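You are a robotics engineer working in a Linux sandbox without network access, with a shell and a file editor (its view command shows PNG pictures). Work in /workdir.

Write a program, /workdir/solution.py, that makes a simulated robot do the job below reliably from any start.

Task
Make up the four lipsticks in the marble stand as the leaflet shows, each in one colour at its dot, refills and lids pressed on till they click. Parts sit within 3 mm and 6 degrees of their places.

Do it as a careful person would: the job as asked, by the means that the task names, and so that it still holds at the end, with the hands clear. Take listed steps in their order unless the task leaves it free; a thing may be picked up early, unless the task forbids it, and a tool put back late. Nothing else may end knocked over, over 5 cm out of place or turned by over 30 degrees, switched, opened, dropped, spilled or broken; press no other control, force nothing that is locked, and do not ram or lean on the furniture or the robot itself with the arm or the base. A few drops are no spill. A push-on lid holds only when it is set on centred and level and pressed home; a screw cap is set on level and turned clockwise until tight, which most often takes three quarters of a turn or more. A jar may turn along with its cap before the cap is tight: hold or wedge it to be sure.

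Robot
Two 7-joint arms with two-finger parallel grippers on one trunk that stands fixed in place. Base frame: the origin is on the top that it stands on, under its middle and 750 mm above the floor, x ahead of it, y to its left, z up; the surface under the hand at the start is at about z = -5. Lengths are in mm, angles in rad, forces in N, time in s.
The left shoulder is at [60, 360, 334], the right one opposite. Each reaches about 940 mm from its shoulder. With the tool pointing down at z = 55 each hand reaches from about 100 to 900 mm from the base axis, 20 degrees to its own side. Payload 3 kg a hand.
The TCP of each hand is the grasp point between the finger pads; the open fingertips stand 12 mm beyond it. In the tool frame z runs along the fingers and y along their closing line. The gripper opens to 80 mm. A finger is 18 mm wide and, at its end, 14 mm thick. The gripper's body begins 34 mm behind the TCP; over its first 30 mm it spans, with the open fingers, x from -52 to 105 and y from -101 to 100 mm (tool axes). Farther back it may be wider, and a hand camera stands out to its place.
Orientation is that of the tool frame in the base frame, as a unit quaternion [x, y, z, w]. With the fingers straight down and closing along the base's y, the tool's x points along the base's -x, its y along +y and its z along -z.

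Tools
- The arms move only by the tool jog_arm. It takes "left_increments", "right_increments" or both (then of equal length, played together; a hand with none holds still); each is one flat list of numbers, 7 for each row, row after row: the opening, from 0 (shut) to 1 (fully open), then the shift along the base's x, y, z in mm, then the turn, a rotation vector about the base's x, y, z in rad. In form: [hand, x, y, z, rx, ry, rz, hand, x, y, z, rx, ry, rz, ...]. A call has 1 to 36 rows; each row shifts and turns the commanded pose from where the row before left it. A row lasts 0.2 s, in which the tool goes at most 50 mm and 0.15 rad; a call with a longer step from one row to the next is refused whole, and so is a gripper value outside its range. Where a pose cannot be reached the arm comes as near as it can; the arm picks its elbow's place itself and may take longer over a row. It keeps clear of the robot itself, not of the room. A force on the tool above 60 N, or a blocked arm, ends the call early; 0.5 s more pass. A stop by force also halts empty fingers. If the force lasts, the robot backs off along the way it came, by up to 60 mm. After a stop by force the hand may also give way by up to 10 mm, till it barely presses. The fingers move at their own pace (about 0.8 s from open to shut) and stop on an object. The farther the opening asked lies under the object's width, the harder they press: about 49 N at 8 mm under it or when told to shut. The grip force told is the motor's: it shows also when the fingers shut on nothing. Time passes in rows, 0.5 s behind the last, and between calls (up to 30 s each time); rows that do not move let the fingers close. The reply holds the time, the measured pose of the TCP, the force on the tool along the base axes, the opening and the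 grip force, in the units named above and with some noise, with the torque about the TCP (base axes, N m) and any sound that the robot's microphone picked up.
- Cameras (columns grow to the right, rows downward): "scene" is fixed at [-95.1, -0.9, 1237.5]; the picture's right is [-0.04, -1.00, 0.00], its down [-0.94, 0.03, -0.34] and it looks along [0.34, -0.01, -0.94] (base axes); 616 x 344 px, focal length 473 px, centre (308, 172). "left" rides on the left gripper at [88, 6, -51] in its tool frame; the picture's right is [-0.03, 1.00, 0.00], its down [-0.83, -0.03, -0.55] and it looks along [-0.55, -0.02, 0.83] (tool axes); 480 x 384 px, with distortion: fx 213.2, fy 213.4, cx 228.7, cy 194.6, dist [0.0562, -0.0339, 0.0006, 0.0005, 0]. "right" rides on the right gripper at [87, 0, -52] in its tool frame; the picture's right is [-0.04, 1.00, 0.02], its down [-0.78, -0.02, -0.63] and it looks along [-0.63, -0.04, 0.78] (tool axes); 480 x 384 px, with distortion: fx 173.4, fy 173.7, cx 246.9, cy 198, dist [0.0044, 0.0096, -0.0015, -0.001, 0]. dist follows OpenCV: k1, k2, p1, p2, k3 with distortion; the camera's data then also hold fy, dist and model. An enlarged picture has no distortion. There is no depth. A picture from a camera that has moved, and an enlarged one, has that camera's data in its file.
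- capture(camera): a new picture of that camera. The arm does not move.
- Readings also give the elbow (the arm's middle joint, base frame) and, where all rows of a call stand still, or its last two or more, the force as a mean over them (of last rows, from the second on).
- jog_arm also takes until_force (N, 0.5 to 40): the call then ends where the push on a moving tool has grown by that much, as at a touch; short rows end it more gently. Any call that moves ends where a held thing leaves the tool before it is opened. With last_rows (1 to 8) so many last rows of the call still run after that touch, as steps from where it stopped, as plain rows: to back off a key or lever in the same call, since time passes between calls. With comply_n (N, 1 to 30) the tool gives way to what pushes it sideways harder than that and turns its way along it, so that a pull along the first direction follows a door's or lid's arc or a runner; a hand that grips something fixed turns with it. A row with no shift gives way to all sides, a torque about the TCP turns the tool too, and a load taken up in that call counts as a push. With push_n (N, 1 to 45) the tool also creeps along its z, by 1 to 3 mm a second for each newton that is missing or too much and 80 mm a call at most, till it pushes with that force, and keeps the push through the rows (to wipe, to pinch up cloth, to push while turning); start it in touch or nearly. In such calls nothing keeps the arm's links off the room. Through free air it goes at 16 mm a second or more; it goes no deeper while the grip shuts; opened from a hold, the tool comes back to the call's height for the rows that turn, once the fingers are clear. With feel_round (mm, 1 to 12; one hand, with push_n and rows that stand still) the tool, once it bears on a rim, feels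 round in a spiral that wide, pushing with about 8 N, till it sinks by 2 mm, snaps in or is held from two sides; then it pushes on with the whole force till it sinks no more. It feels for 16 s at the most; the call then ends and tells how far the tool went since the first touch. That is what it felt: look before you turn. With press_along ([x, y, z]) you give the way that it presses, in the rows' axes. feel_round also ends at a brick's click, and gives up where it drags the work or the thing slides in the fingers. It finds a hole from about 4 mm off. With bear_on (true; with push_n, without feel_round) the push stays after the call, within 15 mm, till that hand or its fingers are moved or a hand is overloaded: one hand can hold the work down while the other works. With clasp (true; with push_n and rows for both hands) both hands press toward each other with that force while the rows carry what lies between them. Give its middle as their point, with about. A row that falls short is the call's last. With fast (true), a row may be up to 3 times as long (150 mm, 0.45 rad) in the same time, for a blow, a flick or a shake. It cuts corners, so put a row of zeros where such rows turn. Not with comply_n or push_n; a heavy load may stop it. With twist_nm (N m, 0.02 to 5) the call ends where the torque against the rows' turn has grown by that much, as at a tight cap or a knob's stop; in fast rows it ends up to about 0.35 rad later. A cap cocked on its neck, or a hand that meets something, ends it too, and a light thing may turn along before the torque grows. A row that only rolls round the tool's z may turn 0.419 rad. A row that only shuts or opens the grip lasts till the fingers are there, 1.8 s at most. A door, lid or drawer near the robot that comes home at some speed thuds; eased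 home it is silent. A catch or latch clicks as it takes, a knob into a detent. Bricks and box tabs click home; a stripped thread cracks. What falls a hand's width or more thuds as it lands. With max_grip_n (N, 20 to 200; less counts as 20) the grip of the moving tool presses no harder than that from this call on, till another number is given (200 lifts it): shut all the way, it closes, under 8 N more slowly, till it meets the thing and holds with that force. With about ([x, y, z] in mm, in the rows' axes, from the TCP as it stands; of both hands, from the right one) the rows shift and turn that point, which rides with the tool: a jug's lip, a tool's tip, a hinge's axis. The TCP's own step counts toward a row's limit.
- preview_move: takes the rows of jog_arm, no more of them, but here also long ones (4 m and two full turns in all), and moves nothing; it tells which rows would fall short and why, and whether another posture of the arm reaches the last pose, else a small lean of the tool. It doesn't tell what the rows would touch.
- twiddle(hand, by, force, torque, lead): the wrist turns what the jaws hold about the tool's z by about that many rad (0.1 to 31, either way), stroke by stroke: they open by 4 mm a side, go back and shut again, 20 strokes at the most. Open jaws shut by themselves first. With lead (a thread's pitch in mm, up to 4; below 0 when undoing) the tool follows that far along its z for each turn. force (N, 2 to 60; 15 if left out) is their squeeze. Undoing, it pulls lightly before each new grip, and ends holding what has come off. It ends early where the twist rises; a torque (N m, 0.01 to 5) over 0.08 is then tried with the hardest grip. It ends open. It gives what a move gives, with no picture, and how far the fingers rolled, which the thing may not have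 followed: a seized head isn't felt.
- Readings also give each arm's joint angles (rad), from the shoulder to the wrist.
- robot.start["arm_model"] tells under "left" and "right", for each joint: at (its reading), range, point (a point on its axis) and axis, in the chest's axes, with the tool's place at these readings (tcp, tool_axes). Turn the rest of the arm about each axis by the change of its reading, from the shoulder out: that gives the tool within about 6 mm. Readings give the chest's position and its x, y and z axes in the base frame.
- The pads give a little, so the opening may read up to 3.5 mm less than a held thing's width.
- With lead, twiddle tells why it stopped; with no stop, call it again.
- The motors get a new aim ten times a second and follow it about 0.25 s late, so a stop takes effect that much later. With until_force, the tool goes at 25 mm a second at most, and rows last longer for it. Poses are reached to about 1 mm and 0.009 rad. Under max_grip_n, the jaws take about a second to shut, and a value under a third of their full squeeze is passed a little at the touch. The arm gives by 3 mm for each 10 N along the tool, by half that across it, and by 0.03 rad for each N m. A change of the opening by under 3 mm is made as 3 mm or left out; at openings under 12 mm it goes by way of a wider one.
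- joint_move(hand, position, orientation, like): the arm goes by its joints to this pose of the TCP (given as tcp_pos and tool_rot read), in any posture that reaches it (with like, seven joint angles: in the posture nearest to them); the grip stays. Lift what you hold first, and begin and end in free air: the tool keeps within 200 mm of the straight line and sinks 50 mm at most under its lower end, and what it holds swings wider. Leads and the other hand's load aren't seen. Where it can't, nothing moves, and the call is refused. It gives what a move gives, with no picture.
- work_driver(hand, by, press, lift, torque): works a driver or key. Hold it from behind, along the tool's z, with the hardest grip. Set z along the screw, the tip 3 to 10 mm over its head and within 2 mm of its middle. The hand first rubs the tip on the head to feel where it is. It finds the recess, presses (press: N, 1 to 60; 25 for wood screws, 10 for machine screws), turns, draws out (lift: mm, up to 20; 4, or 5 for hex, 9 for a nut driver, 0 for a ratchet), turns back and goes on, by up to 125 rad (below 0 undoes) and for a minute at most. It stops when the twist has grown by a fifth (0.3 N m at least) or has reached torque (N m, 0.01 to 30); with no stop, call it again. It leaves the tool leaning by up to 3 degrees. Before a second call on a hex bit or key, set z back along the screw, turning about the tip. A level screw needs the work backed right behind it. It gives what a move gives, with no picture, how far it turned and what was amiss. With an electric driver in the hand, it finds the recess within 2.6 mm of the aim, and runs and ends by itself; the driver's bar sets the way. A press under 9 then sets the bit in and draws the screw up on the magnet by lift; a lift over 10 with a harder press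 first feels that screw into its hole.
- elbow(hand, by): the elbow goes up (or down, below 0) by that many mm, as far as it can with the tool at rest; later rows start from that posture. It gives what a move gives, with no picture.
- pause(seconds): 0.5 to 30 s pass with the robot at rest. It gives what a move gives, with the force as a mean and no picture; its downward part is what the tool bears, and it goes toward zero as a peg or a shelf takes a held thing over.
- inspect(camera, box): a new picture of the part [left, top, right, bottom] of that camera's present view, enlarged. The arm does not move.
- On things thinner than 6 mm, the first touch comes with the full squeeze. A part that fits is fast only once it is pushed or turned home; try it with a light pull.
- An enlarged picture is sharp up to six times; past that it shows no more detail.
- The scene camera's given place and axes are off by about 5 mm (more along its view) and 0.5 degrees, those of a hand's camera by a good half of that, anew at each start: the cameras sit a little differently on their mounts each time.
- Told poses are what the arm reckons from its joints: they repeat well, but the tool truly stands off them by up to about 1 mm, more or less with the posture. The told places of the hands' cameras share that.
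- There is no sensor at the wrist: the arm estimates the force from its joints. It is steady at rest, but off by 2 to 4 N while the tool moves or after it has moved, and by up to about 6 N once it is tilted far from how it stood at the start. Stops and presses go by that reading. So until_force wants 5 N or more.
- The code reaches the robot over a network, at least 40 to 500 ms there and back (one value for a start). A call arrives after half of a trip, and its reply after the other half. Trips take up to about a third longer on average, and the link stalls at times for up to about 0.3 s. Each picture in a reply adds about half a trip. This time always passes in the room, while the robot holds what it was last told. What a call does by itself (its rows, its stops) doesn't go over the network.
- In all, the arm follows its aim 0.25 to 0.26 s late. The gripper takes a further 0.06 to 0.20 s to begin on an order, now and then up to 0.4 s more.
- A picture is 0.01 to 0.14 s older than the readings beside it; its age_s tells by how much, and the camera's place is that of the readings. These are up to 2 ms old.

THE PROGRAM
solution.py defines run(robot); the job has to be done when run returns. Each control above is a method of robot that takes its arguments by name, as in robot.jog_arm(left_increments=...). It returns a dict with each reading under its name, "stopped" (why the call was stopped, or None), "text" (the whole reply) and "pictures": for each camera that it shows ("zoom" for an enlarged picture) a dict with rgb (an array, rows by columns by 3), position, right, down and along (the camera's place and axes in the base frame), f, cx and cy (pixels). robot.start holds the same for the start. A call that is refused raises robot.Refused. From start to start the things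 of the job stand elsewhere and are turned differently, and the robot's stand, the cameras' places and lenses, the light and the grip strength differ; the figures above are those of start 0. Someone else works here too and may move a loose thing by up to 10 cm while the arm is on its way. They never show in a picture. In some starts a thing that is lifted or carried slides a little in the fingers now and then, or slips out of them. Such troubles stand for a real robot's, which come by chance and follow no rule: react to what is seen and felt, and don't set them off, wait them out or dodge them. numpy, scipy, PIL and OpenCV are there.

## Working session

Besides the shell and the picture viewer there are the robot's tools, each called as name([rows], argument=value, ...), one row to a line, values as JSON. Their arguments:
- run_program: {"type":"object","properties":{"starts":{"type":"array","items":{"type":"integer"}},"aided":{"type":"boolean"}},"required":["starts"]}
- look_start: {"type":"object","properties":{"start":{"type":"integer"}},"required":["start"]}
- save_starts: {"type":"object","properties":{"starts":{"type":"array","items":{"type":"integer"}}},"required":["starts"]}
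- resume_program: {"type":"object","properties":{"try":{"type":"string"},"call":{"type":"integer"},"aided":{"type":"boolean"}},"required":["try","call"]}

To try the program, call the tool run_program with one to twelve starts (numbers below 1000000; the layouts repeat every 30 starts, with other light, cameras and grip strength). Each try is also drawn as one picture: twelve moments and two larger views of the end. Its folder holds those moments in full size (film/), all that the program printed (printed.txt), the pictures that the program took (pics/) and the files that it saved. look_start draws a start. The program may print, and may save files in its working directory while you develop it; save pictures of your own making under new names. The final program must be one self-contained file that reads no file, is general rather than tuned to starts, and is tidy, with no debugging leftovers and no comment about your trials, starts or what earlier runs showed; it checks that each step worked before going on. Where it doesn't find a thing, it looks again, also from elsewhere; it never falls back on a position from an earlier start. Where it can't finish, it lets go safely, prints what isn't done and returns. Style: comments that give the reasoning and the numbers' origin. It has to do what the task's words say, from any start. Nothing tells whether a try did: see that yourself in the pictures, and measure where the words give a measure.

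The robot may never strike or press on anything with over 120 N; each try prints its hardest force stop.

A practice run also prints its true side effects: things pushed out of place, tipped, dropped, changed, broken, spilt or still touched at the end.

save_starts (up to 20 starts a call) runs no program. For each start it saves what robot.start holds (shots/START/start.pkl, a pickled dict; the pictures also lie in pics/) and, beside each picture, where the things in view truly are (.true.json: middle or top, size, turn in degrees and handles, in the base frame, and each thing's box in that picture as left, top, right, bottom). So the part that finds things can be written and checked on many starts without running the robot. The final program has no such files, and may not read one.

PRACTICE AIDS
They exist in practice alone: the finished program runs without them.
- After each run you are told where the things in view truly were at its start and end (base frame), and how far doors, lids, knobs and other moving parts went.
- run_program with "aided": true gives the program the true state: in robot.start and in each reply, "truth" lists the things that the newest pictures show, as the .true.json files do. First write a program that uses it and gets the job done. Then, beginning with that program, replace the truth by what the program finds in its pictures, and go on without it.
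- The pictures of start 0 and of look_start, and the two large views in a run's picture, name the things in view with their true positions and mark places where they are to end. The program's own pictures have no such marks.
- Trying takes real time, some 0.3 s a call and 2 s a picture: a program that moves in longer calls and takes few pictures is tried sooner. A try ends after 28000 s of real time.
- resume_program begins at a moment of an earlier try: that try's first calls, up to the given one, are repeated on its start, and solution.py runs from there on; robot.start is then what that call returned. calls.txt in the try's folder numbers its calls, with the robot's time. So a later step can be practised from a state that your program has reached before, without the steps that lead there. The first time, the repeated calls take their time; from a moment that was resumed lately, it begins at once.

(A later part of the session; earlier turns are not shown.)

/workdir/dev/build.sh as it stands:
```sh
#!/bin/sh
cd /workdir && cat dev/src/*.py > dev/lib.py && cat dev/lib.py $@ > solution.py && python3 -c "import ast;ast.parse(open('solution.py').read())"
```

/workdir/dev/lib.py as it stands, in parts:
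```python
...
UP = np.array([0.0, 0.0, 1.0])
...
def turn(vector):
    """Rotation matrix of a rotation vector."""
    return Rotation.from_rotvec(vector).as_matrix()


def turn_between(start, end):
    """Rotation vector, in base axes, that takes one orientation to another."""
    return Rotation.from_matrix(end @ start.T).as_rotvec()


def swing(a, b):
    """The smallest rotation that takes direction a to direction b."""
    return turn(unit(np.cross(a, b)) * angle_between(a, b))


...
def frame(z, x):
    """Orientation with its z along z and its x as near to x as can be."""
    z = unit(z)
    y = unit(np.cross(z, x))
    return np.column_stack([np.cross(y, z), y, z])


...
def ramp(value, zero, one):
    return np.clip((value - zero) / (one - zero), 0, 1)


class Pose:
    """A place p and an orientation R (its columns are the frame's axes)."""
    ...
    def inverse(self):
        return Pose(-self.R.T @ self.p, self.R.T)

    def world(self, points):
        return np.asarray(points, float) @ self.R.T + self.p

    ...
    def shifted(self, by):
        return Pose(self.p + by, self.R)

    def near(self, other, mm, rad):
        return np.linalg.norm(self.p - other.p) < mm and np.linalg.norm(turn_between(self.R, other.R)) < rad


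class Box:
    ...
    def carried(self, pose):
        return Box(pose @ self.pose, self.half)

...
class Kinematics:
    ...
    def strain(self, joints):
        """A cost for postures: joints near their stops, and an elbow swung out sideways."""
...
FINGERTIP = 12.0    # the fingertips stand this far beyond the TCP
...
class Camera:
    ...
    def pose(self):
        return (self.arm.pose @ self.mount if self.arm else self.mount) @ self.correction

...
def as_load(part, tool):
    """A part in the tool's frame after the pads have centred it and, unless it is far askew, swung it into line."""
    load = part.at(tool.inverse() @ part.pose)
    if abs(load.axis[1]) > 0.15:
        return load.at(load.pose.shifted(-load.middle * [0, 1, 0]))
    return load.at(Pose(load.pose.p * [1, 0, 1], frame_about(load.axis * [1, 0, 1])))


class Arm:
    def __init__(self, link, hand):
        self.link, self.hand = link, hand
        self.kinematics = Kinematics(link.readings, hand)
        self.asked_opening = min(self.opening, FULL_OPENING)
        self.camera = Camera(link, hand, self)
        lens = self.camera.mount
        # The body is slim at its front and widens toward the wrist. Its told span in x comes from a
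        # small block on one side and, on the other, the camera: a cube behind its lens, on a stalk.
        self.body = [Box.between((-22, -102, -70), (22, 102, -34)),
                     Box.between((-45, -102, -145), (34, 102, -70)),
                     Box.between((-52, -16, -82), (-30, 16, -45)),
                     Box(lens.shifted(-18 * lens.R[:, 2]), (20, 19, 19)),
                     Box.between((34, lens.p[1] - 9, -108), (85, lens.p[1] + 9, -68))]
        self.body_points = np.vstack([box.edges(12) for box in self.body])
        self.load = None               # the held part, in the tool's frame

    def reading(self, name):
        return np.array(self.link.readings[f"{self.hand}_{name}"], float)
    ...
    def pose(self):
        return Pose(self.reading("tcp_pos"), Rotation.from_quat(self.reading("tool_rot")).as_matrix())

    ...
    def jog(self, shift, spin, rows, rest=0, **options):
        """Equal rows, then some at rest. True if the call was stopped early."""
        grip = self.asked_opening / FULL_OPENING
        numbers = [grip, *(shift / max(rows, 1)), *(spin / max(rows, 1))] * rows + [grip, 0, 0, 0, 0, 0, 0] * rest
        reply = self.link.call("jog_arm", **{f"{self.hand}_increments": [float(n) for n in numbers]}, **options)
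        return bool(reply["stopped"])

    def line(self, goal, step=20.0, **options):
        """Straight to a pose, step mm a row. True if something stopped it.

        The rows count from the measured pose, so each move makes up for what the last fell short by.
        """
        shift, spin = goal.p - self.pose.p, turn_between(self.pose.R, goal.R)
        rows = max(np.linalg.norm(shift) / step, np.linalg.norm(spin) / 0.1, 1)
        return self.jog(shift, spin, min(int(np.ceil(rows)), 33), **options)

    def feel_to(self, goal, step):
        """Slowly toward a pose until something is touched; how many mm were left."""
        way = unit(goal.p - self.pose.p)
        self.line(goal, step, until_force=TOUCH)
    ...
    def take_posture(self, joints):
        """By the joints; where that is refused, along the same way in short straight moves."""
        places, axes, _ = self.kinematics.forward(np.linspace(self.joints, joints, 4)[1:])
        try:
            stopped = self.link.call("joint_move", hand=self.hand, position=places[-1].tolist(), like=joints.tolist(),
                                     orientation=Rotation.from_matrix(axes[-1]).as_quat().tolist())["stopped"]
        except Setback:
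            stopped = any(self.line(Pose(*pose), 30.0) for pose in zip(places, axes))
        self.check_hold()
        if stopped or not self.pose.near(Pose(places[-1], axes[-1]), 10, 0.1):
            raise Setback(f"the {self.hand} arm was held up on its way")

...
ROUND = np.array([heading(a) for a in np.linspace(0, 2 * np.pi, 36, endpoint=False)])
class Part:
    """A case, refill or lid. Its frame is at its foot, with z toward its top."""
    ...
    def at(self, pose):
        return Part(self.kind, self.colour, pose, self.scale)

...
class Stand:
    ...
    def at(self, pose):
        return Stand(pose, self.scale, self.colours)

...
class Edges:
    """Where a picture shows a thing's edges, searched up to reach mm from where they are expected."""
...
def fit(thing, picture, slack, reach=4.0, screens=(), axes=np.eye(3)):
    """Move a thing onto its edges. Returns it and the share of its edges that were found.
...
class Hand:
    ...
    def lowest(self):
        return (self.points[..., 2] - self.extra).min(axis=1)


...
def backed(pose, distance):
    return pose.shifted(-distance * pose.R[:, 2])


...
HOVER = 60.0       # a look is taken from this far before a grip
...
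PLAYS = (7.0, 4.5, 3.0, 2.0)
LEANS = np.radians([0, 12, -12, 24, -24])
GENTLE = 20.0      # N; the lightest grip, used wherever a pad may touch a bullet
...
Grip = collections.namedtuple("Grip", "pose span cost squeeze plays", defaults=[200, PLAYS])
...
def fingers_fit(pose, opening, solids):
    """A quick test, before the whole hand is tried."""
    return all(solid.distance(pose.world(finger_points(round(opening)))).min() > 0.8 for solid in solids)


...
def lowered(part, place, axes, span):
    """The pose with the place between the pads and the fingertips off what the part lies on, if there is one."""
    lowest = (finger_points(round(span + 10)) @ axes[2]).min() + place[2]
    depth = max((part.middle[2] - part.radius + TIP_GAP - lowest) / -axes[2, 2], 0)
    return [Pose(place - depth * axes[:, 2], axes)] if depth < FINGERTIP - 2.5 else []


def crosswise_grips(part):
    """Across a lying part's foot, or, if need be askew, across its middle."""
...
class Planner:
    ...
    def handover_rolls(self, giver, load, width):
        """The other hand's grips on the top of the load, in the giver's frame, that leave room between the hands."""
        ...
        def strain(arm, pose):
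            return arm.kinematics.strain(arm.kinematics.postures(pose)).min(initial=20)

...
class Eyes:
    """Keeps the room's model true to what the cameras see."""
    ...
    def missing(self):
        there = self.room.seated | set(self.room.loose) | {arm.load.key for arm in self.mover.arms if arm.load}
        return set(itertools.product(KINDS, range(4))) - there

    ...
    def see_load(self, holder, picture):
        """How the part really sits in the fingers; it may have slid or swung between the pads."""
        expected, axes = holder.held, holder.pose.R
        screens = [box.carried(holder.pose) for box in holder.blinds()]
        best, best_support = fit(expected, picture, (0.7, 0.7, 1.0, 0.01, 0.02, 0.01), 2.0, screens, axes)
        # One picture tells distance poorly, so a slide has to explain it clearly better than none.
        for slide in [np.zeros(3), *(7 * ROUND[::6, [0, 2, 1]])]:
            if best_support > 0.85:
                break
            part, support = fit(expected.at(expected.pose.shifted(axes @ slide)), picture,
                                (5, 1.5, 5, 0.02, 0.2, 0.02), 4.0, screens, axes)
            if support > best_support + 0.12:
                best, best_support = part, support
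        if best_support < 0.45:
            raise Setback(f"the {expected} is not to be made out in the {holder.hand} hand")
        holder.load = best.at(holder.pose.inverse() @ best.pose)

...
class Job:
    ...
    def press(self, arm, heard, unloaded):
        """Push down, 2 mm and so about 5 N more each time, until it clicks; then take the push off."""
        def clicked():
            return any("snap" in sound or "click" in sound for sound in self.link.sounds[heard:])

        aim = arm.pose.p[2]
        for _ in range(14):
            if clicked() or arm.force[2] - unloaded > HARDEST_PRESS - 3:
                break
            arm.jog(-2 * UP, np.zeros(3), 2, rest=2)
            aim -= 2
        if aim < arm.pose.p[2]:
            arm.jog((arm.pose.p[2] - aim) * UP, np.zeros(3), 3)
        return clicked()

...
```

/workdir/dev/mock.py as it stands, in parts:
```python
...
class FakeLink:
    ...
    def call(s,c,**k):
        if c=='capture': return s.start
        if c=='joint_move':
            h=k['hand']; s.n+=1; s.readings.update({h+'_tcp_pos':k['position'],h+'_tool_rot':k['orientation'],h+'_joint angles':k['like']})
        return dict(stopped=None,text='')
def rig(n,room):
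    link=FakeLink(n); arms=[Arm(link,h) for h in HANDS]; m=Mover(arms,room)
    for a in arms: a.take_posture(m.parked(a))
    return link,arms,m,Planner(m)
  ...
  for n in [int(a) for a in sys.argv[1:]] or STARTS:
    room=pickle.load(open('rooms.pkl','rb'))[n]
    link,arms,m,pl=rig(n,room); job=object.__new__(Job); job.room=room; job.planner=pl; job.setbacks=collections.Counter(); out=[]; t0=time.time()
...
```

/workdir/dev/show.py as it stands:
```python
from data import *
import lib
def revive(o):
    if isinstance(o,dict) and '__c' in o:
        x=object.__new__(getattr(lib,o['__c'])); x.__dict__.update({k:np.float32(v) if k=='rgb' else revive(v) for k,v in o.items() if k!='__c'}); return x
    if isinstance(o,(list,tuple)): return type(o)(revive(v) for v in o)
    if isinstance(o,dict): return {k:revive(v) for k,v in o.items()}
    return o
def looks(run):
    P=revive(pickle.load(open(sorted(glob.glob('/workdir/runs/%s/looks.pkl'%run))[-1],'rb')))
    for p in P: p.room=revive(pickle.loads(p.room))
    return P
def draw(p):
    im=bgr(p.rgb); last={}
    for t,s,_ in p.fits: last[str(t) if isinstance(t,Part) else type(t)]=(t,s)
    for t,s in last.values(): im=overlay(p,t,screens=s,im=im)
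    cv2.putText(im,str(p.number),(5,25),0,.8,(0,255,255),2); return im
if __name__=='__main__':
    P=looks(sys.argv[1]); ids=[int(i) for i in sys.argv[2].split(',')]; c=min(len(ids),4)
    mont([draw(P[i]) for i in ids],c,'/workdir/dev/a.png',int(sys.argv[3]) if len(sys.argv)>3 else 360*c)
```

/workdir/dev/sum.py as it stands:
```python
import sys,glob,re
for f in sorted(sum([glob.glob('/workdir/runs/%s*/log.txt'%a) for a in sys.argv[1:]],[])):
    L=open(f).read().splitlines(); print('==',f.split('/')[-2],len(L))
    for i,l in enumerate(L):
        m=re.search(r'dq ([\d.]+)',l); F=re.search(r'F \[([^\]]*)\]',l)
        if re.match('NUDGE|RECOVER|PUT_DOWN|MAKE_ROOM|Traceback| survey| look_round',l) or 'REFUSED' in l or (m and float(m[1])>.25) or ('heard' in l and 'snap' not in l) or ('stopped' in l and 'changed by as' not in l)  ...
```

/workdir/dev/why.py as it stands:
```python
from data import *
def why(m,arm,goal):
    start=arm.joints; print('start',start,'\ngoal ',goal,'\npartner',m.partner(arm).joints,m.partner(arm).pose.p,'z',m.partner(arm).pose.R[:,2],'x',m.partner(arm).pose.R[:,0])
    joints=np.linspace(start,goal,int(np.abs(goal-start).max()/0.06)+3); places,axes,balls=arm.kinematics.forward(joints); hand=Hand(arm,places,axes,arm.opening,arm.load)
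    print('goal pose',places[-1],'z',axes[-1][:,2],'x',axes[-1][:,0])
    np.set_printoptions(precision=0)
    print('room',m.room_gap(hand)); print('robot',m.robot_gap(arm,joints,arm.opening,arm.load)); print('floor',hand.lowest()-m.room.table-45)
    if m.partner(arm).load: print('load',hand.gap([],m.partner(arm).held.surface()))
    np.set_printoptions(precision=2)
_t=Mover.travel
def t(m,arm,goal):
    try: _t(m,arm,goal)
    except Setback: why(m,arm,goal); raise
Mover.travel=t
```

View /workdir/dev/a.png

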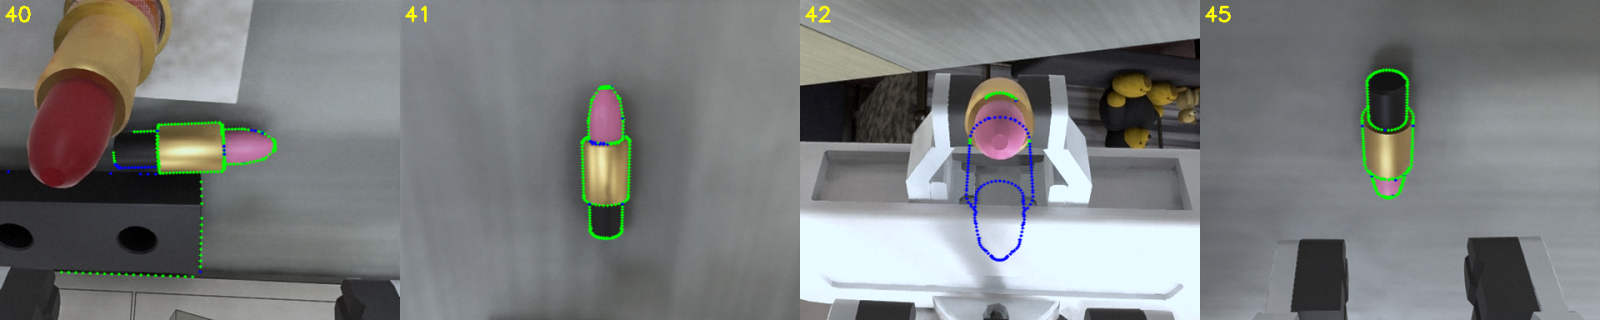

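```bash
cd /workdir && cat > dev/ed.py <<'EOF'
import glob
def sub(n,a,b):
    f=glob.glob('/workdir/dev/src/%s*.py'%n)[0]; s=open(f).read(); assert s.count(a)==1,(f,a,s.count(a)); open(f,'w').write(s.replace(a,b))
EOF
cd dev && python3 - <<'EOF'
from ed import sub
sub('30','''        self.load = None               # the held part, in the tool's frame
''','''        self.load = None       # the held part, in the tool's frame
        self.aim = self.pose   # the commanded pose, from which rows count
''')
sub('30','''        reply = self.link.call("jog_arm", **{f"{self.hand}_increments": [float(n) for n in numbers]}, **options)
        return bool(reply["stopped"])

    def line(self, goal, step=20.0, **options):
        """Straight to a pose, step mm a row. True if something stopped it.

        The rows count from the measured pose, so each move makes up for what the last fell short by.
        """
        shift, spin = goal.p - self.pose.p, turn_between(self.pose.R, goal.R)
        rows = max(np.linalg.norm(shift) / step, np.linalg.norm(spin) / 0.1, 1)
        return self.jog(shift, spin, min(int(np.ceil(rows)), 33), **options)
''','''        reply = self.link.call("jog_arm", **{f"{self.hand}_increments": [float(n) for n in numbers]}, **options)
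        # After a stop, the commanded pose lies as far along the rows as the tool got.
        done = (self.pose.p - self.aim.p) @ shift / max(shift @ shift, 1) if reply["stopped"] else 1
        self.aim = Pose(self.aim.p + done * shift, turn(np.clip(done, 0, 1) * spin) @ self.aim.R)
        return bool(reply["stopped"])

    def line(self, goal, step=20.0, **options):
        """Straight to a pose, step mm a row. True if something stopped it."""
        shift, spin = goal.p - self.aim.p, turn_between(self.aim.R, goal.R)
        rows = max(np.linalg.norm(shift) / step, np.linalg.norm(spin) / 0.1, 1)
        stopped = self.jog(shift, spin, min(int(np.ceil(rows)), 33), **options)
        if not self.pose.near(self.aim, 4, 0.05):   # so that the next move makes up for it
            self.aim = self.pose
        return stopped
''')
sub('30','''orientation=Rotation.from_matrix(axes[-1]).as_quat().tolist())["stopped"]
''','''orientation=Rotation.from_matrix(axes[-1]).as_quat().tolist())["stopped"]
            self.aim = self.pose if stopped else Pose(places[-1], axes[-1])
''')
sub('90','''        aim = arm.pose.p[2]
        for _ in range(14):''','''        for _ in range(14):''')
sub('90','''            aim -= 2
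        if aim < arm.pose.p[2]:
            arm.jog((arm.pose.p[2] - aim) * UP, np.zeros(3), 3)
''','''        if arm.aim.p[2] < arm.pose.p[2]:
            arm.jog((arm.pose.p[2] - arm.aim.p[2]) * UP, np.zeros(3), 3)
''')
sub('80','''        for slide in [np.zeros(3), *(7 * ROUND[::6, [0, 2, 1]])]:
            if best_support > 0.85:
                break
            part, support = fit(expected.at(expected.pose.shifted(axes @ slide)), picture,
                                (5, 1.5, 5, 0.02, 0.2, 0.02), 4.0, screens, axes)
            if support > best_support + 0.12:
                best, best_support = part, support
''','''        to_beat = best_support + 0.12
        slides = [Pose(slide, np.eye(3)) for slide in (np.zeros(3), *(7 * ROUND[::6, [0, 2, 1]]))]
        swings = [Pose(np.zeros(3), turn([0, way * angle, 0])) for angle in np.arange(0.2, 1.5, 0.2) for way in (-1, 1)]
        for change in slides + swings:
            if best_support > 0.85:
                break
            part, support = fit(expected.at(holder.pose @ change @ holder.load.pose), picture,
                                (5, 1.5, 5, 0.02, 0.2, 0.02), 4.0, screens, axes)
            if support > max(best_support, to_beat):
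                best, best_support = part, support
''')
EOF
grep -h -A3 'stopped' ../runs/0*/printed.txt | cut -c1-400 | sort | uniq | head -8
cat > t19.py <<'EOF'
from show import *
from mock import rig
P=looks('017_start7'); room=P[41].room
link,arms,m,pl=rig(7,room)
for s in (.92,1.08):
  for kind in ('refill','lid','case'):
    part=Part(kind,0,Pose([300,0,10],frame([0,1,0],UP)),s)
    o=[]
    for g in crosswise_grips(part):
        if g.cost<2.1 and abs(g.pose.R[2,1])<.01 and abs(g.pose.R[1,1])<.01:
            load=as_load(part,g.pose); r=pl.handover_rolls(arms[0],load,g.span)
            o.append('%.1f:%d%s'%(g.cost,len(r),'X' if any(abs(x.R[1,0])>.99 for x in r) else 'x' if any(abs(x.R[1,0])>.8 for x in r) else ''))
    print(s,kind,*o)
# swung fit
import time
for n in (42,43):
  p=P[n]; exp=p.fits[0][2]; scr=p.fits[0][1]
  tool=scr[-1].pose.shifted(scr[-1].pose.R[:,2]*44.5)
  class H: pass
  h=H(); h.pose=tool; h.held=exp; h.load=exp.at(tool.inverse()@exp.pose); h.hand='left'; h.blinds=lambda:[b.carried(tool.inverse()) for b in scr]
  old=h.load; t=time.time(); Eyes.see_load(None,h,p); print(old.pose.p,old.axis,h.load.pose.p,h.load.axis,time.time()-t, Edges(p,x:=h.load.at(tool@h.load.pose),.8,scr).support(x.pose))
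EOF
python3 t19.py
```

```text
   height 12.6 tip 12.0
  jog [-0.09  0.55  0.02  2.05 -0.03  0.54 -0.05] [650.2, 399.7, 67.5] [0.2, 1.7, -0.2] [-0.17, 0.0, 0.11] 25.2 None
  jog [-0.09  0.69  0.02  2.01 -0.03  0.44 -0.04] [650.2, 399.8, 7.6] [-0.7, 0.5, 0.0] [-0.11, -0.09, 0.14] 23.9 None
  jog [-0.09  0.69  0.02  2.01 -0.03  0.45 -0.04] [650.2, 399.8, 7.6] [-0.9, 0.3, 0.4] [-0.09, -0.05, 0.13] 22.6 stopped in row 17 (left hand): the force on the tool changed by as much as was asked; the commanded pose now lies on the row's line, as far along as the tool got
--
4.42 times; it has an f, cx and cy of its own dict_keys(['stopped', 'text', '4.42 times; it has an f, cx and cy of its own', 'truth', 'pictures']) {'position': array([265.9, 230.5, 120.3]), 'right': array([0.03, 1.  , 0.  ]), 'down': array([ 0.83, -0.03,  0.55]), 'along': array([ 0.55, -0.01, -0.84]), 'f': 942.5, 'cx': 267.0, 'cy': 87.2, 'age_s': 0.086}
All four lipsticks are made up.
Setback: the left arm was stopped on its way: stopped (left hand): the held thing left the tool; the commanded pose is now the measured one.
0.92 refill 0.0:12X 0.8:1 0.8:12X 0.3:0 1.1:1 1.1:0
0.92 lid 0.0:12X 0.8:1 0.8:12X 1.7:0 1.7:12X 0.3:0 1.1:2 1.1:0 2.0:5 2.0:0
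0.92 case 0.0:12X 0.8:6 0.8:12X 1.7:0 1.7:12X 0.3:0 1.1:2 1.1:0 2.0:5 2.0:0
1.08 refill 0.0:12X 0.8:1 0.8:12X 1.7:0 1.7:12X 0.3:0 1.1:1 1.1:0 2.0:5 2.0:0
1.08 lid 0.0:6 0.8:6 0.8:12X 1.7:0 1.7:12X 0.3:0 1.1:3 1.1:0 2.0:5 2.0:0
1.08 case 0.0:6 0.8:6 0.8:12X 1.7:0 1.7:12X 0.3:0 1.1:2 1.1:0 2.0:5 2.0:0
[-2.5   0.    8.68] [ 0.98 -0.    0.2 ] [-1.98 -0.47  7.17] [ 0.81 -0.    0.58] 0.20133090019226074 0.9808917197452229
[-2.5  -0.    8.68] [0.98 0.   0.2 ] [-1.98 -0.26  7.31] [ 0.81 -0.    0.58] 0.17090892791748047 0.9741935483870968
```

```bash
cd /workdir/dev && python3 - <<'EOF'
from ed import sub
sub('75','TIP_GAP = 2.5 ','TIP_GAP = 1.5 ')
sub('70','hand.lowest().min() > self.room.table + 1 else','hand.lowest().min() > self.room.table else')
sub('75','''    """The pose with the place between the pads and the fingertips off what the part lies on, if there is one."""
''','''    """The pose with the place between the pads and the fingertips off what the part lies on, if there is one.

    With it comes a cost for a shallow grip: the pads' rounded tips may squeeze a part out.
    """
''')
sub('75','''    return [Pose(place - depth * axes[:, 2], axes)] if depth < FINGERTIP - 2.5 else []
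''','''    if depth < FINGERTIP - 3:
        yield Pose(place - depth * axes[:, 2], axes), 4 * ramp(FINGERTIP - depth, 6.5, 3)
''')
sub('75','''            for pose in lowered(part, part.pose.world(UP * height), axes, span):
                yield Grip(pose, span, cost, GENTLE if skew else 200)''','''            for pose, shallow in lowered(part, part.pose.world(UP * height), axes, span):
                yield Grip(pose, span, cost + shallow, GENTLE if skew else 200)''')
sub('75','''        for side, lean in itertools.product((-1, 1), LEANS if overlap > 2.5 else ()):
            for pose in lowered(part, middle, frame(down, side * across) @ turn([0, lean, 0]), span):
                yield Grip(pose, span, 10 + 4 * (abs(lean) + abs(skew) + ramp(overlap, 8, 2) ** 2), GENTLE, PLAYS[:2])''',
'''        for side, lean in itertools.product((-1, 1), LEANS if overlap > 2.5 else ()):
            cost = 10 + 4 * (abs(lean) + abs(skew) + ramp(overlap, 8, 2) ** 2)
            for pose, shallow in lowered(part, middle, frame(down, side * across) @ turn([0, lean, 0]), span):
                yield Grip(pose, span, cost + shallow, GENTLE, PLAYS[:2])''')
sub('75','''                meetings += [(cost + strain(taker, backed(pose @ grip, HOVER / 2)), pose, pose @ grip) for grip in grips]
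''','''                # With the fingers crossed, the taker's camera sees a slide best and its pads undo a swing.
                meetings += [(cost + strain(taker, backed(pose @ grip, HOVER / 2)) - abs(grip.R[1, 0]), pose, pose @ grip)
                             for grip in grips]
''')
sub('75','''        return 2.5 * sum(pose.near(bad, 15, 0.6) for bad in self.spurned)
''','''        return 2.5 * self.failures(pose)
''')
sub('75','''    def grudge(self, pose):
''','''    def failures(self, pose):
        return sum(pose.near(bad, 15, 0.6) for bad in self.spurned)

    def grudge(self, pose):
''')
sub('75','''                    for grip in family(part) if fingers_fit(grip.pose, grip.span + 2 * grip.plays[-1], neighbours)
''','''                    for grip in family(part)
                    if fingers_fit(grip.pose, grip.span + 2 * grip.plays[-1], neighbours) and self.failures(grip.pose) < 2
''')
sub('90','''        self.stale |= isinstance(setback, (Lost, Blocked)) or bool(self.eyes.missing())
''','''        if isinstance(setback, Blocked):   # with nothing else left, what failed before gets another chance
            self.planner.spurned.clear()
        self.stale |= isinstance(setback, (Lost, Blocked)) or bool(self.eyes.missing())
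''')
sub('30','''        # After a stop, the commanded pose lies as far along the rows as the tool got.
        done = (self.pose.p - self.aim.p) @ shift / max(shift @ shift, 1) if reply["stopped"] else 1
        self.aim = Pose(self.aim.p + done * shift, turn(np.clip(done, 0, 1) * spin) @ self.aim.R)
''','''        # After a touch, the commanded pose lies as far along the rows as the tool got.
        done = (self.pose.p - self.aim.p) @ shift / max(shift @ shift, 1) if reply["stopped"] else 1
        self.aim = Pose(self.aim.p + done * shift, turn(np.clip(done, 0, 1) * spin) @ self.aim.R)
        if "now the measured" in reply["text"]:
            self.aim = self.pose
''')
EOF
sed -i "s/room=pickle.load(open('rooms.pkl','rb'))\[n\]/room=pickle.load(open('rooms.pkl','rb'))[n]; room.leaflet=room.leaflet.at(room.leaflet.pose)/" mock.py; (python3 mock.py 9 18 2 19 > /tmp/m1 2>&1 & sleep 2; python3 mock.py 22 23 25 > /tmp/m2 2>&1; wait; cat /tmp/m1 /tmp/m2)
```

```text
9 c1R0.3/0.1 c3L0.7/0.1 c0R1.8/0.2 r3R14.1E>down r3R0.1h141/0.2 r0L19.5E>down r0R0.3h141/1.1 r1R14.0E>down r1R0.4h141/0.7 l1L0.2h142/0.3 l2L0.3h142/0.3 l0R1.3h142/1.1 l3L2.2h137/0.3 moves 138 26s
18 c2R0.3/0.1 c1R0.2/0.2 c0R0.3/0.3 c3L0.3/0.2 r2L0.2h135/0.3 r3R14.0E>down r3L1.7h135/0.3 r1R9.0E>down r1L0.3h135/0.2 r0R25.4E>down r0R0.4h135/0.4 l2L0.1h136/0.2 l0L0.3h136/0.2 l3L3.1h139/0.4 l1L0.3/0.2 moves 166 30s
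2 c1R0.3/0.1 r2R0.1h142/0.2 r3L0.1/0.1 r0L14.4E>down r0L1.5h142/0.3 r1R14.6E>down r1L0.2h142/0.2 l1R5.5h147/0.3 l2L0.2h143/0.3 l3L0.3h143/0.3 l0L0.3h143/0.3 moves 138 37s
19 c3L0.3/0.1 c2R0.3/0.1 c1R0.2/0.2 c0R0.3/0.3 r0R0.2/0.2 r2R0.3/0.3 r3L0.3/0.1 r1R8.8E>down r1R0.0h134/0.2 l2L0.7h135/0.2 l3R2.6h136/0.3 l0L0.1h135/0.2 l1L11.3E>down l1L0.1h135/0.2 moves 132 22s
22 c1L0.3/0.1 c2R0.5/0.6 c3L0.3/0.1 c0R1.0/1.5 r3R3.6h144/0.3 r2R4.5>down r2R0.2h141/0.3 r0L14.1E>down r0R0.2h141/0.3 r1L22.9E>down r1R1.8h141/0.3 l3L0.4h142/0.3 l0R0.2h142/0.2 l2L9.9>down l2R0.2h142/0.2 l1L0.3/0.3 moves 171 58s
23 c3R0.5/0.5 c0R0.3/0.2 c1R0.3/0.3 c2R0.6/0.2 r2R4.6h139/0.4 r0L0.3/0.4 r1L0.2/0.4 r3L0.2/0.2 l1L5.2h142/0.3 l0L0.3h138/0.2 l3L1.6h138/0.7 l2L0.2h138/0.2 moves 116 17s
25 c1R0.3/0.1 c3R1.0/0.1 c2R0.3/0.1 c0L0.3/0.1 r2L0.7h137/0.2 r1L0.2h137/0.2 r3R0.2/0.2 r0R0.2/0.2 l1R2.8h140/0.3 l2L0.2h138/0.3 l0L0.2h138/0.2 l3L0.4h138/0.3 moves 130 17s
```

```bash
cd /workdir
dev/build.sh dev/dbg.py
```

```text
(no output)
```

run_program(starts=[18,22,9,10,6,27])

```text
start 18: the program ran to its end; ended at 858 s after 566 calls; force stops 0; side effects: none; picture: runs/023_start18/film.png
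truly, at the start (base frame, mm): lipstick stand middle [342.0, 16.0, 2.0], turned -96.0 degrees; lipstick case middle [328.0, 282.0, 8.0], turned 173.0 degrees; lipstick case middle [231.0, 161.0, 8.0], turned -28.0 degrees; lipstick case middle [330.0, 216.0, 8.0], turned -22.0 degrees; lipstick case middle [545.0, 341.0, 8.0], turned 91.0 degrees; lipstick refill middle [512.0, -29.0, -1.0], turned -25.0 degrees; lipstick lid middle [354.0, -313.0, 2.0], turned -159.0 degrees; lipstick refill middle [452.0, -173.0, -1.0], turned 52.0 degrees; lipstick lid middle [429.0, -229.0, 14.0], turned -53.0 degrees; lipstick refill middle [441.0, 154.0, -1.0], turned 40.0 degrees; lipstick lid middle [208.0, -129.0, 2.0], turned 53.0 degrees; lipstick refill middle [434.0, -87.0, -1.0], turned 93.0 degrees; lipstick lid middle [282.0, -379.0, 2.0], turned -77.0 degrees; leaflet middle [624.0, -14.0, 124.0], turned -94.0 degrees; refill rack middle [478.0, -3.0, 1.0], turned 86.0 degrees
truly, at the end (base frame, mm): lipstick stand middle [342.0, 15.0, 2.0], turned -96.0 degrees; lipstick case middle [358.0, 86.0, 16.0], turned -7.0 degrees; lipstick case middle [352.0, 39.0, 16.0], turned 179.0 degrees; lipstick case middle [347.0, -9.0, 16.0], turned -69.0 degrees; lipstick case middle [342.0, -57.0, 16.0], turned 135.0 degrees; lipstick refill middle [512.0, -29.0, -1.0], turned -25.0 degrees; lipstick lid middle [354.0, -313.0, 2.0], turned -159.0 degrees; lipstick refill middle [352.0, 39.0, 45.0], turned -71.0 degrees; lipstick lid middle [352.0, 39.0, 56.0], turned 22.0 degrees; lipstick refill middle [347.0, -9.0, 45.0], turned 90.0 degrees; lipstick lid middle [347.0, -9.0, 56.0], turned 149.0 degrees; lipstick refill middle [342.0, -57.0, 45.0], turned -177.0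 degrees; lipstick lid middle [342.0, -57.0, 56.0], turned 156.0 degrees
Setback: the left hand did not get hold of the purple refill.
Setback: the purple refill is not where it was.
Setback: there is no room for a hand at the red refill.
Setback: there is no room for a hand at the red refill.
Setback: there is no room for a hand at the red refill.
Setback: there is no room for a hand at the red refill.
Setback: there is no room for a hand at the red refill.
Setback: there is no room for a hand at the red refill.
Setback: there is no room for a hand at the red refill.
Setback: there is no room for a hand at the red refill.
Setback: there is no room for a hand at the red refill.
Not in place: red refill, red lid.

start 22: the program ran to its end; ended at 998 s after 493 calls; force stops 0; side effects: none; picture: runs/023_start22/film.png
truly, at the start (base frame, mm): lipstick stand middle [336.0, -99.0, 11.0], turned 108.0 degrees; lipstick case middle [240.0, 155.0, 18.0], turned 126.0 degrees; lipstick case middle [433.0, -282.0, 18.0], turned -115.0 degrees; lipstick case middle [327.0, 133.0, 18.0], turned 75.0 degrees; lipstick case middle [169.0, -188.0, 18.0], turned 29.0 degrees; lipstick refill middle [397.0, 88.0, 8.0], turned -102.0 degrees; lipstick lid middle [252.0, 232.0, 11.0], turned -38.0 degrees; lipstick refill middle [513.0, -97.0, 8.0], turned -3.0 degrees; lipstick lid middle [488.0, -242.0, 24.0], turned -90.0 degrees; lipstick refill middle [390.0, 185.0, 8.0], turned -11.0 degrees; lipstick lid middle [75.0, 187.0, 11.0], turned 87.0 degrees; lipstick refill middle [407.0, -50.0, 8.0], turned -74.0 degrees; lipstick lid middle [253.0, -293.0, 11.0], turned 4.0 degrees; leaflet middle [597.0, 33.0, 138.0], turned -76.0 degrees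; plastic leaf middle [877.0, 363.0, 17.0], turned -123.0 degrees; refill rack middle [455.0, -4.0, 9.0], turned -76.0 degrees
truly, at the end (base frame, mm): lipstick stand middle [337.0, -98.0, 11.0], turned 107.0 degrees; lipstick case middle [352.0, -176.0, 26.0], turned 97.0 degrees; lipstick case middle [337.0, -126.0, 26.0], turned -53.0 degrees; lipstick case middle [321.0, -75.0, 26.0], turned 59.0 degrees; lipstick case middle [305.0, -26.0, 26.0], turned 134.0 degrees; lipstick refill middle [352.0, -176.0, 58.0], turned -179.0 degrees; lipstick lid middle [352.0, -176.0, 71.0], turned -150.0 degrees; lipstick refill middle [337.0, -126.0, 58.0], turned -125.0 degrees; lipstick lid middle [337.0, -126.0, 71.0], turned 90.0 degrees; lipstick refill middle [321.0, -75.0, 58.0], turned -87.0 degrees; lipstick lid middle [321.0, -75.0, 71.0], turned -145.0 degrees; lipstick refill middle [305.0, -26.0, 58.0], turned -101.0 degrees; lipstick lid middle [305.0, -26.0, 71.0], turned -150.0 degrees
All four lipsticks are made up.

start 9: the program ran to its end; ended at 817 s after 545 calls; force stops 0; side effects: none; picture: runs/023_start9/film.png
truly, at the start (base frame, mm): lipstick stand middle [360.0, 100.0, 8.0], turned -94.0 degrees; lipstick case middle [321.0, 419.0, 14.0], turned -152.0 degrees; lipstick case middle [371.0, 314.0, 14.0], turned 75.0 degrees; lipstick case middle [215.0, 26.0, 14.0], turned 86.0 degrees; lipstick case middle [449.0, 330.0, 14.0], turned -121.0 degrees; lipstick refill middle [525.0, 105.0, 5.0], turned 11.0 degrees; lipstick lid middle [384.0, -195.0, 7.0], turned 74.0 degrees; lipstick refill middle [490.0, -95.0, 5.0], turned 89.0 degrees; lipstick lid middle [419.0, -102.0, 7.0], turned 177.0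 degrees; lipstick refill middle [344.0, 231.0, 5.0], turned 2.0 degrees; lipstick lid middle [236.0, -107.0, 7.0], turned -124.0 degrees; lipstick refill middle [453.0, 64.0, 5.0], turned -77.0 degrees; lipstick lid middle [245.0, -220.0, 7.0], turned 61.0 degrees; leaflet middle [637.0, 88.0, 136.0], turned -85.0 degrees; refill rack middle [490.0, 75.0, 6.0], turned -85.0 degrees
truly, at the end (base frame, mm): lipstick stand middle [278.0, 70.0, 8.0], turned -96.0 degrees; lipstick case middle [284.0, 47.0, 21.0], turned 86.0 degrees; lipstick case middle [278.0, -1.0, 21.0], turned -105.0 degrees; lipstick refill middle [293.0, 140.0, 50.0], turned 132.0 degrees; lipstick lid middle [293.0, 140.0, 61.0], turned 167.0 degrees; lipstick lid middle [288.0, 93.0, 61.0], turned 179.0 degrees; lipstick lid middle [284.0, 47.0, 61.0], turned -149.0 degrees; lipstick refill middle [278.0, -1.0, 50.0], turned 102.0 degrees; lipstick lid middle [278.0, -1.0, 61.0], turned -176.0 degrees
Setback: the fingers did not meet the stand.
Setback: there is no room for a hand at the red refill.
All four lipsticks are made up.

start 10: the program ran to its end; ended at 862 s after 507 calls; force stops 0; side effects: none; picture: runs/023_start10/film.png
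truly, at the start (base frame, mm): lipstick stand middle [313.0, 63.0, 7.0], turned -108.0 degrees; lipstick case middle [255.0, 229.0, 12.0], turned -25.0 degrees; lipstick case middle [390.0, 421.0, 12.0], turned 120.0 degrees; lipstick case middle [208.0, 165.0, 12.0], turned 74.0 degrees; lipstick case middle [310.0, -159.0, 12.0], turned 13.0 degrees; lipstick refill middle [433.0, 125.0, 28.0], turned 85.0 degrees; lipstick lid middle [238.0, -169.0, 6.0], turned -162.0 degrees; lipstick refill middle [411.0, -113.0, 4.0], turned -25.0 degrees; lipstick lid middle [273.0, 306.0, 18.0], turned -77.0 degrees; lipstick refill middle [445.0, 172.0, 28.0], turned -8.0 degrees; lipstick lid middle [204.0, -60.0, 6.0], turned 81.0 degrees; lipstick refill middle [453.0, -43.0, 4.0], turned -137.0 degrees; lipstick lid middle [253.0, -267.0, 6.0], turned -104.0 degrees; leaflet middle [582.0, 77.0, 134.0], turned -94.0 degrees; refill rack middle [427.0, 102.0, 5.0], turned -105.0 degrees
truly, at the end (base frame, mm): lipstick stand middle [313.0, 65.0, 7.0], turned -108.0 degrees; lipstick case middle [343.0, 131.0, 20.0], turned 155.0 degrees; lipstick case middle [329.0, 86.0, 20.0], turned 60.0 degrees; lipstick case middle [313.0, 39.0, 20.0], turned -107.0 degrees; lipstick case middle [297.0, -7.0, 20.0], turned 74.0 degrees; lipstick refill middle [343.0, 131.0, 50.0], turned 115.0 degrees; lipstick lid middle [343.0, 131.0, 61.0], turned 45.0 degrees; lipstick lid middle [329.0, 86.0, 61.0], turned 179.0 degrees; lipstick refill middle [313.0, 39.0, 50.0], turned 36.0 degrees; lipstick lid middle [107.0, 4.0, 6.0], turned 57.0 degrees; lipstick refill middle [297.0, -7.0, 50.0], turned 116.0 degrees; lipstick lid middle [297.0, -7.0, 61.0], turned 106.0 degrees
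Setback: the purple refill did not click.
Setback: the pink lid has slipped out of the left hand.
Setback: there is no room for a hand at the pink lid.
Setback: there is no room for a hand at the pink lid.
Setback: there is no room for a hand at the pink lid.
Setback: there is no room for a hand at the pink lid.
Setback: there is no room for a hand at the pink lid.
Setback: there is no room for a hand at the pink lid.
Setback: there is no room for a hand at the pink lid.
Setback: there is no room for a hand at the pink lid.
Not in place: pink lid.

start 6: the program ran to its end; ended at 823 s after 472 calls; force stops 0; side effects: none; picture: runs/023_start6/film.png
truly, at the start (base frame, mm): lipstick stand middle [326.0, 87.0, 7.0], turned -71.0 degrees; lipstick case middle [481.0, -20.0, 12.0], turned -161.0 degrees; lipstick case middle [226.0, -37.0, 12.0], turned -175.0 degrees; lipstick case middle [198.0, 145.0, 12.0], turned -130.0 degrees; lipstick case middle [236.0, 246.0, 12.0], turned -30.0 degrees; lipstick refill middle [440.0, 142.0, 28.0], turned 45.0 degrees; lipstick lid middle [124.0, 196.0, 6.0], turned -62.0 degrees; lipstick refill middle [412.0, 55.0, 4.0], turned 111.0 degrees; lipstick lid middle [379.0, -99.0, 6.0], turned 162.0 degrees; lipstick refill middle [266.0, 290.0, 4.0], turned -144.0 degrees; lipstick lid middle [217.0, 49.0, 6.0], turned -65.0 degrees; lipstick refill middle [389.0, 167.0, 4.0], turned 112.0 degrees; lipstick lid middle [408.0, -187.0, 6.0], turned -26.0 degrees; leaflet middle [581.0, 171.0, 134.0], turned -75.0 degrees; refill rack middle [447.0, 120.0, 5.0], turned -72.0 degrees
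truly, at the end (base frame, mm): lipstick stand middle [327.0, 90.0, 7.0], turned -71.0 degrees; lipstick case middle [310.0, 159.0, 20.0], turned -146.0 degrees; lipstick case middle [326.0, 115.0, 20.0], turned -145.0 degrees; lipstick case middle [341.0, 70.0, 20.0], turned 49.0 degrees; lipstick case middle [356.0, 26.0, 20.0], turned -46.0 degrees; lipstick refill middle [310.0, 159.0, 48.0], turned 105.0 degrees; lipstick lid middle [310.0, 159.0, 59.0], turned -180.0 degrees; lipstick refill middle [326.0, 115.0, 48.0], turned 42.0 degrees; lipstick lid middle [326.0, 115.0, 59.0], turned 75.0 degrees; lipstick lid middle [341.0, 70.0, 59.0], turned 165.0 degrees; lipstick refill middle [356.0, 26.0, 48.0], turned 111.0 degrees; lipstick lid middle [356.0, 26.0, 59.0], turned -166.0 degrees
Setback: the orange refill has slipped out of the right hand.
All four lipsticks are made up.

start 27: the program ran to its end; ended at 1099 s after 532 calls; force stops 0; side effects: none; picture: runs/023_start27/film.png
truly, at the start (base frame, mm): lipstick stand middle [308.0, 6.0, 11.0], turned -98.0 degrees; lipstick case middle [379.0, 156.0, 16.0], turned -54.0 degrees; lipstick case middle [287.0, 215.0, 16.0], turned 111.0 degrees; lipstick case middle [185.0, -38.0, 16.0], turned -7.0 degrees; lipstick case middle [124.0, -253.0, 16.0], turned -159.0 degrees; lipstick refill middle [395.0, -37.0, 32.0], turned -43.0 degrees; lipstick lid middle [344.0, -281.0, 10.0], turned -60.0 degrees; lipstick refill middle [431.0, -163.0, 7.0], turned -35.0 degrees; lipstick lid middle [252.0, -179.0, 10.0], turned -67.0 degrees; lipstick refill middle [449.0, 96.0, 7.0], turned 53.0 degrees; lipstick lid middle [310.0, -221.0, 10.0], turned -7.0 degrees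; lipstick refill middle [400.0, 11.0, 32.0], turned 100.0 degrees; lipstick lid middle [397.0, 266.0, 10.0], turned -148.0 degrees; leaflet middle [572.0, -38.0, 137.0], turned -100.0 degrees; refill rack middle [398.0, -13.0, 9.0], turned -97.0 degrees
truly, at the end (base frame, mm): lipstick stand middle [308.0, 6.0, 11.0], turned -98.0 degrees; lipstick case middle [326.0, 77.0, 24.0], turned -100.0 degrees; lipstick case middle [320.0, 29.0, 24.0], turned 66.0 degrees; lipstick case middle [185.0, -38.0, 16.0], turned -7.0 degrees; lipstick case middle [124.0, -253.0, 16.0], turned -159.0 degrees; lipstick lid middle [326.0, 77.0, 65.0], turned 179.0 degrees; lipstick lid middle [320.0, 29.0, 65.0], turned 165.0 degrees; lipstick refill middle [449.0, 96.0, 7.0], turned 53.0 degrees; lipstick lid middle [310.0, -221.0, 10.0], turned -7.0 degrees; lipstick refill middle [400.0, 11.0, 32.0], turned 100.0 degrees; lipstick lid middle [397.0, 266.0, 10.0], turned -148.0 degrees
Setback: there is no room for a hand at the purple case.
Setback: there is no room for a hand at the purple case.
Setback: there is no room for a hand at the purple case.
Setback: there is no room for a hand at the purple case.
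Setback: there is no room for a hand at the purple case.
Setback: there is no room for a hand at the purple case.
Setback: there is no room for a hand at the purple case.
Setback: there is no room for a hand at the purple case.
Setback: there is no room for a hand at the purple case.
Not in place: pink case, purple case, pink refill, purple refill, pink lid, purple lid.
```

```bash
cd /workdir && python3 dev/sum.py 023 | grep -v 'no room' | cut -c1-150 | awk '/look_round/{n++; if(n>14) next} {print}' | head -80; grep -h 'case \[' runs/023_start27/log.txt | head -8 | tr ';' '\n' | grep case | sort | uniq | head -20
```

```text
== 023_start10 819
41  look_round (170, 120)
149    #106 163s joi l [391.2 422.2  87.7] F [ 2.1 -0.7 -0.5] o 36.7  dq 0.33 
390 PUT_DOWN right
477 RECOVER the purple refill did not click
529    #317 475s joi l [234.1 -87.8  95.4] F [ 0.   1.4 -1. ] o 0.0  dq 1.85 stopped (left hand): the held thing left the tool; the commanded pose 
531 RECOVER the pink lid has slipped out of the left hand
533  survey
744 MAKE_ROOM ('lid', 2)
745 NUDGE ('lid', 2)
748  survey
756 MAKE_ROOM ('lid', 2)
757 NUDGE ('lid', 2)
760  survey
766 MAKE_ROOM ('lid', 2)
767 NUDGE ('lid', 2)
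770  survey
776 MAKE_ROOM ('lid', 2)
777 NUDGE ('lid', 2)
780  survey
786 MAKE_ROOM ('lid', 2)
787 NUDGE ('lid', 2)
790  survey
796 MAKE_ROOM ('lid', 2)
797 NUDGE ('lid', 2)
800  survey
806 MAKE_ROOM ('lid', 2)
807 NUDGE ('lid', 2)
810  survey
816 MAKE_ROOM ('lid', 2)
817 NUDGE ('lid', 2)
== 023_start18 848
248 PUT_DOWN right
273 RECOVER the left hand did not get hold of the purple refill
290  look_round [382.6 201.4  -0.2]
295 RECOVER the purple refill is not where it was
377 PUT_DOWN right
450 MAKE_ROOM ('refill', 0)
451 NUDGE ('refill', 0)
454  survey
473 MAKE_ROOM ('refill', 0)
474 NUDGE ('refill', 0)
478  survey
496 MAKE_ROOM ('refill', 0)
497 NUDGE ('refill', 0)
501  survey
519 MAKE_ROOM ('refill', 0)
520 NUDGE ('refill', 0)
524  survey
542 MAKE_ROOM ('refill', 0)
543 NUDGE ('refill', 0)
547  survey
565 MAKE_ROOM ('refill', 0)
566 NUDGE ('refill', 0)
570  survey
588 MAKE_ROOM ('refill', 0)
589 NUDGE ('refill', 0)
593  survey
611 MAKE_ROOM ('refill', 0)
612 NUDGE ('refill', 0)
616  survey
634 MAKE_ROOM ('refill', 0)
635 NUDGE ('refill', 0)
639  survey
== 023_start22 808
276 PUT_DOWN right
383    #244 493s joi r [380.5  25.2 194. ] F [-0.1  2.2 -0.8] o 32.7  dq 0.30 
434 PUT_DOWN left
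672 PUT_DOWN left
675    #410 REFUSED joint_move was refused: it found no way there; nothing moved
679    #414 REFUSED joint_move was refused: it found no way there; nothing moved
682    #417 848s jog l [350.5 121.   92.5] F [0.  0.6 1. ] o 22.8   left hand out of reach, approached as far as the arm can: row 5 (row 5: joint 6, 7
== 023_start27 771
40  look_round (170, 120)
46  look_round (170, -120)
54  look_round (400, 0)
59  look_round (20, 150)
64  look_round (20, -150)
73  look_round (400, 250)
83  look_round (400, -250)
     orange case [286 214  16] [0. 0. 1.]
     purple case [ 124 -252   16] [0. 0. 1.]
     red case [378 155  16] [0. 0. 1.]
 orange case [287 214  16] [0. 0. 1.]
 orange case [287 215  16] [0. 0. 1.]
 orange case [290 221  12] [0. 0. 1.]
 purple case [ 124 -254   16] [0. 0. 1.]
 purple case [ 125 -246   12] [0. 0. 1.]
 purple case [ 125 -255   16] [0. 0. 1.]
 red case [379 156  16] [0. 0. 1.]
 red case [381 155  16] [0. 0. 1.]
 red case [381 162  12] [0. 0. 1.]
```

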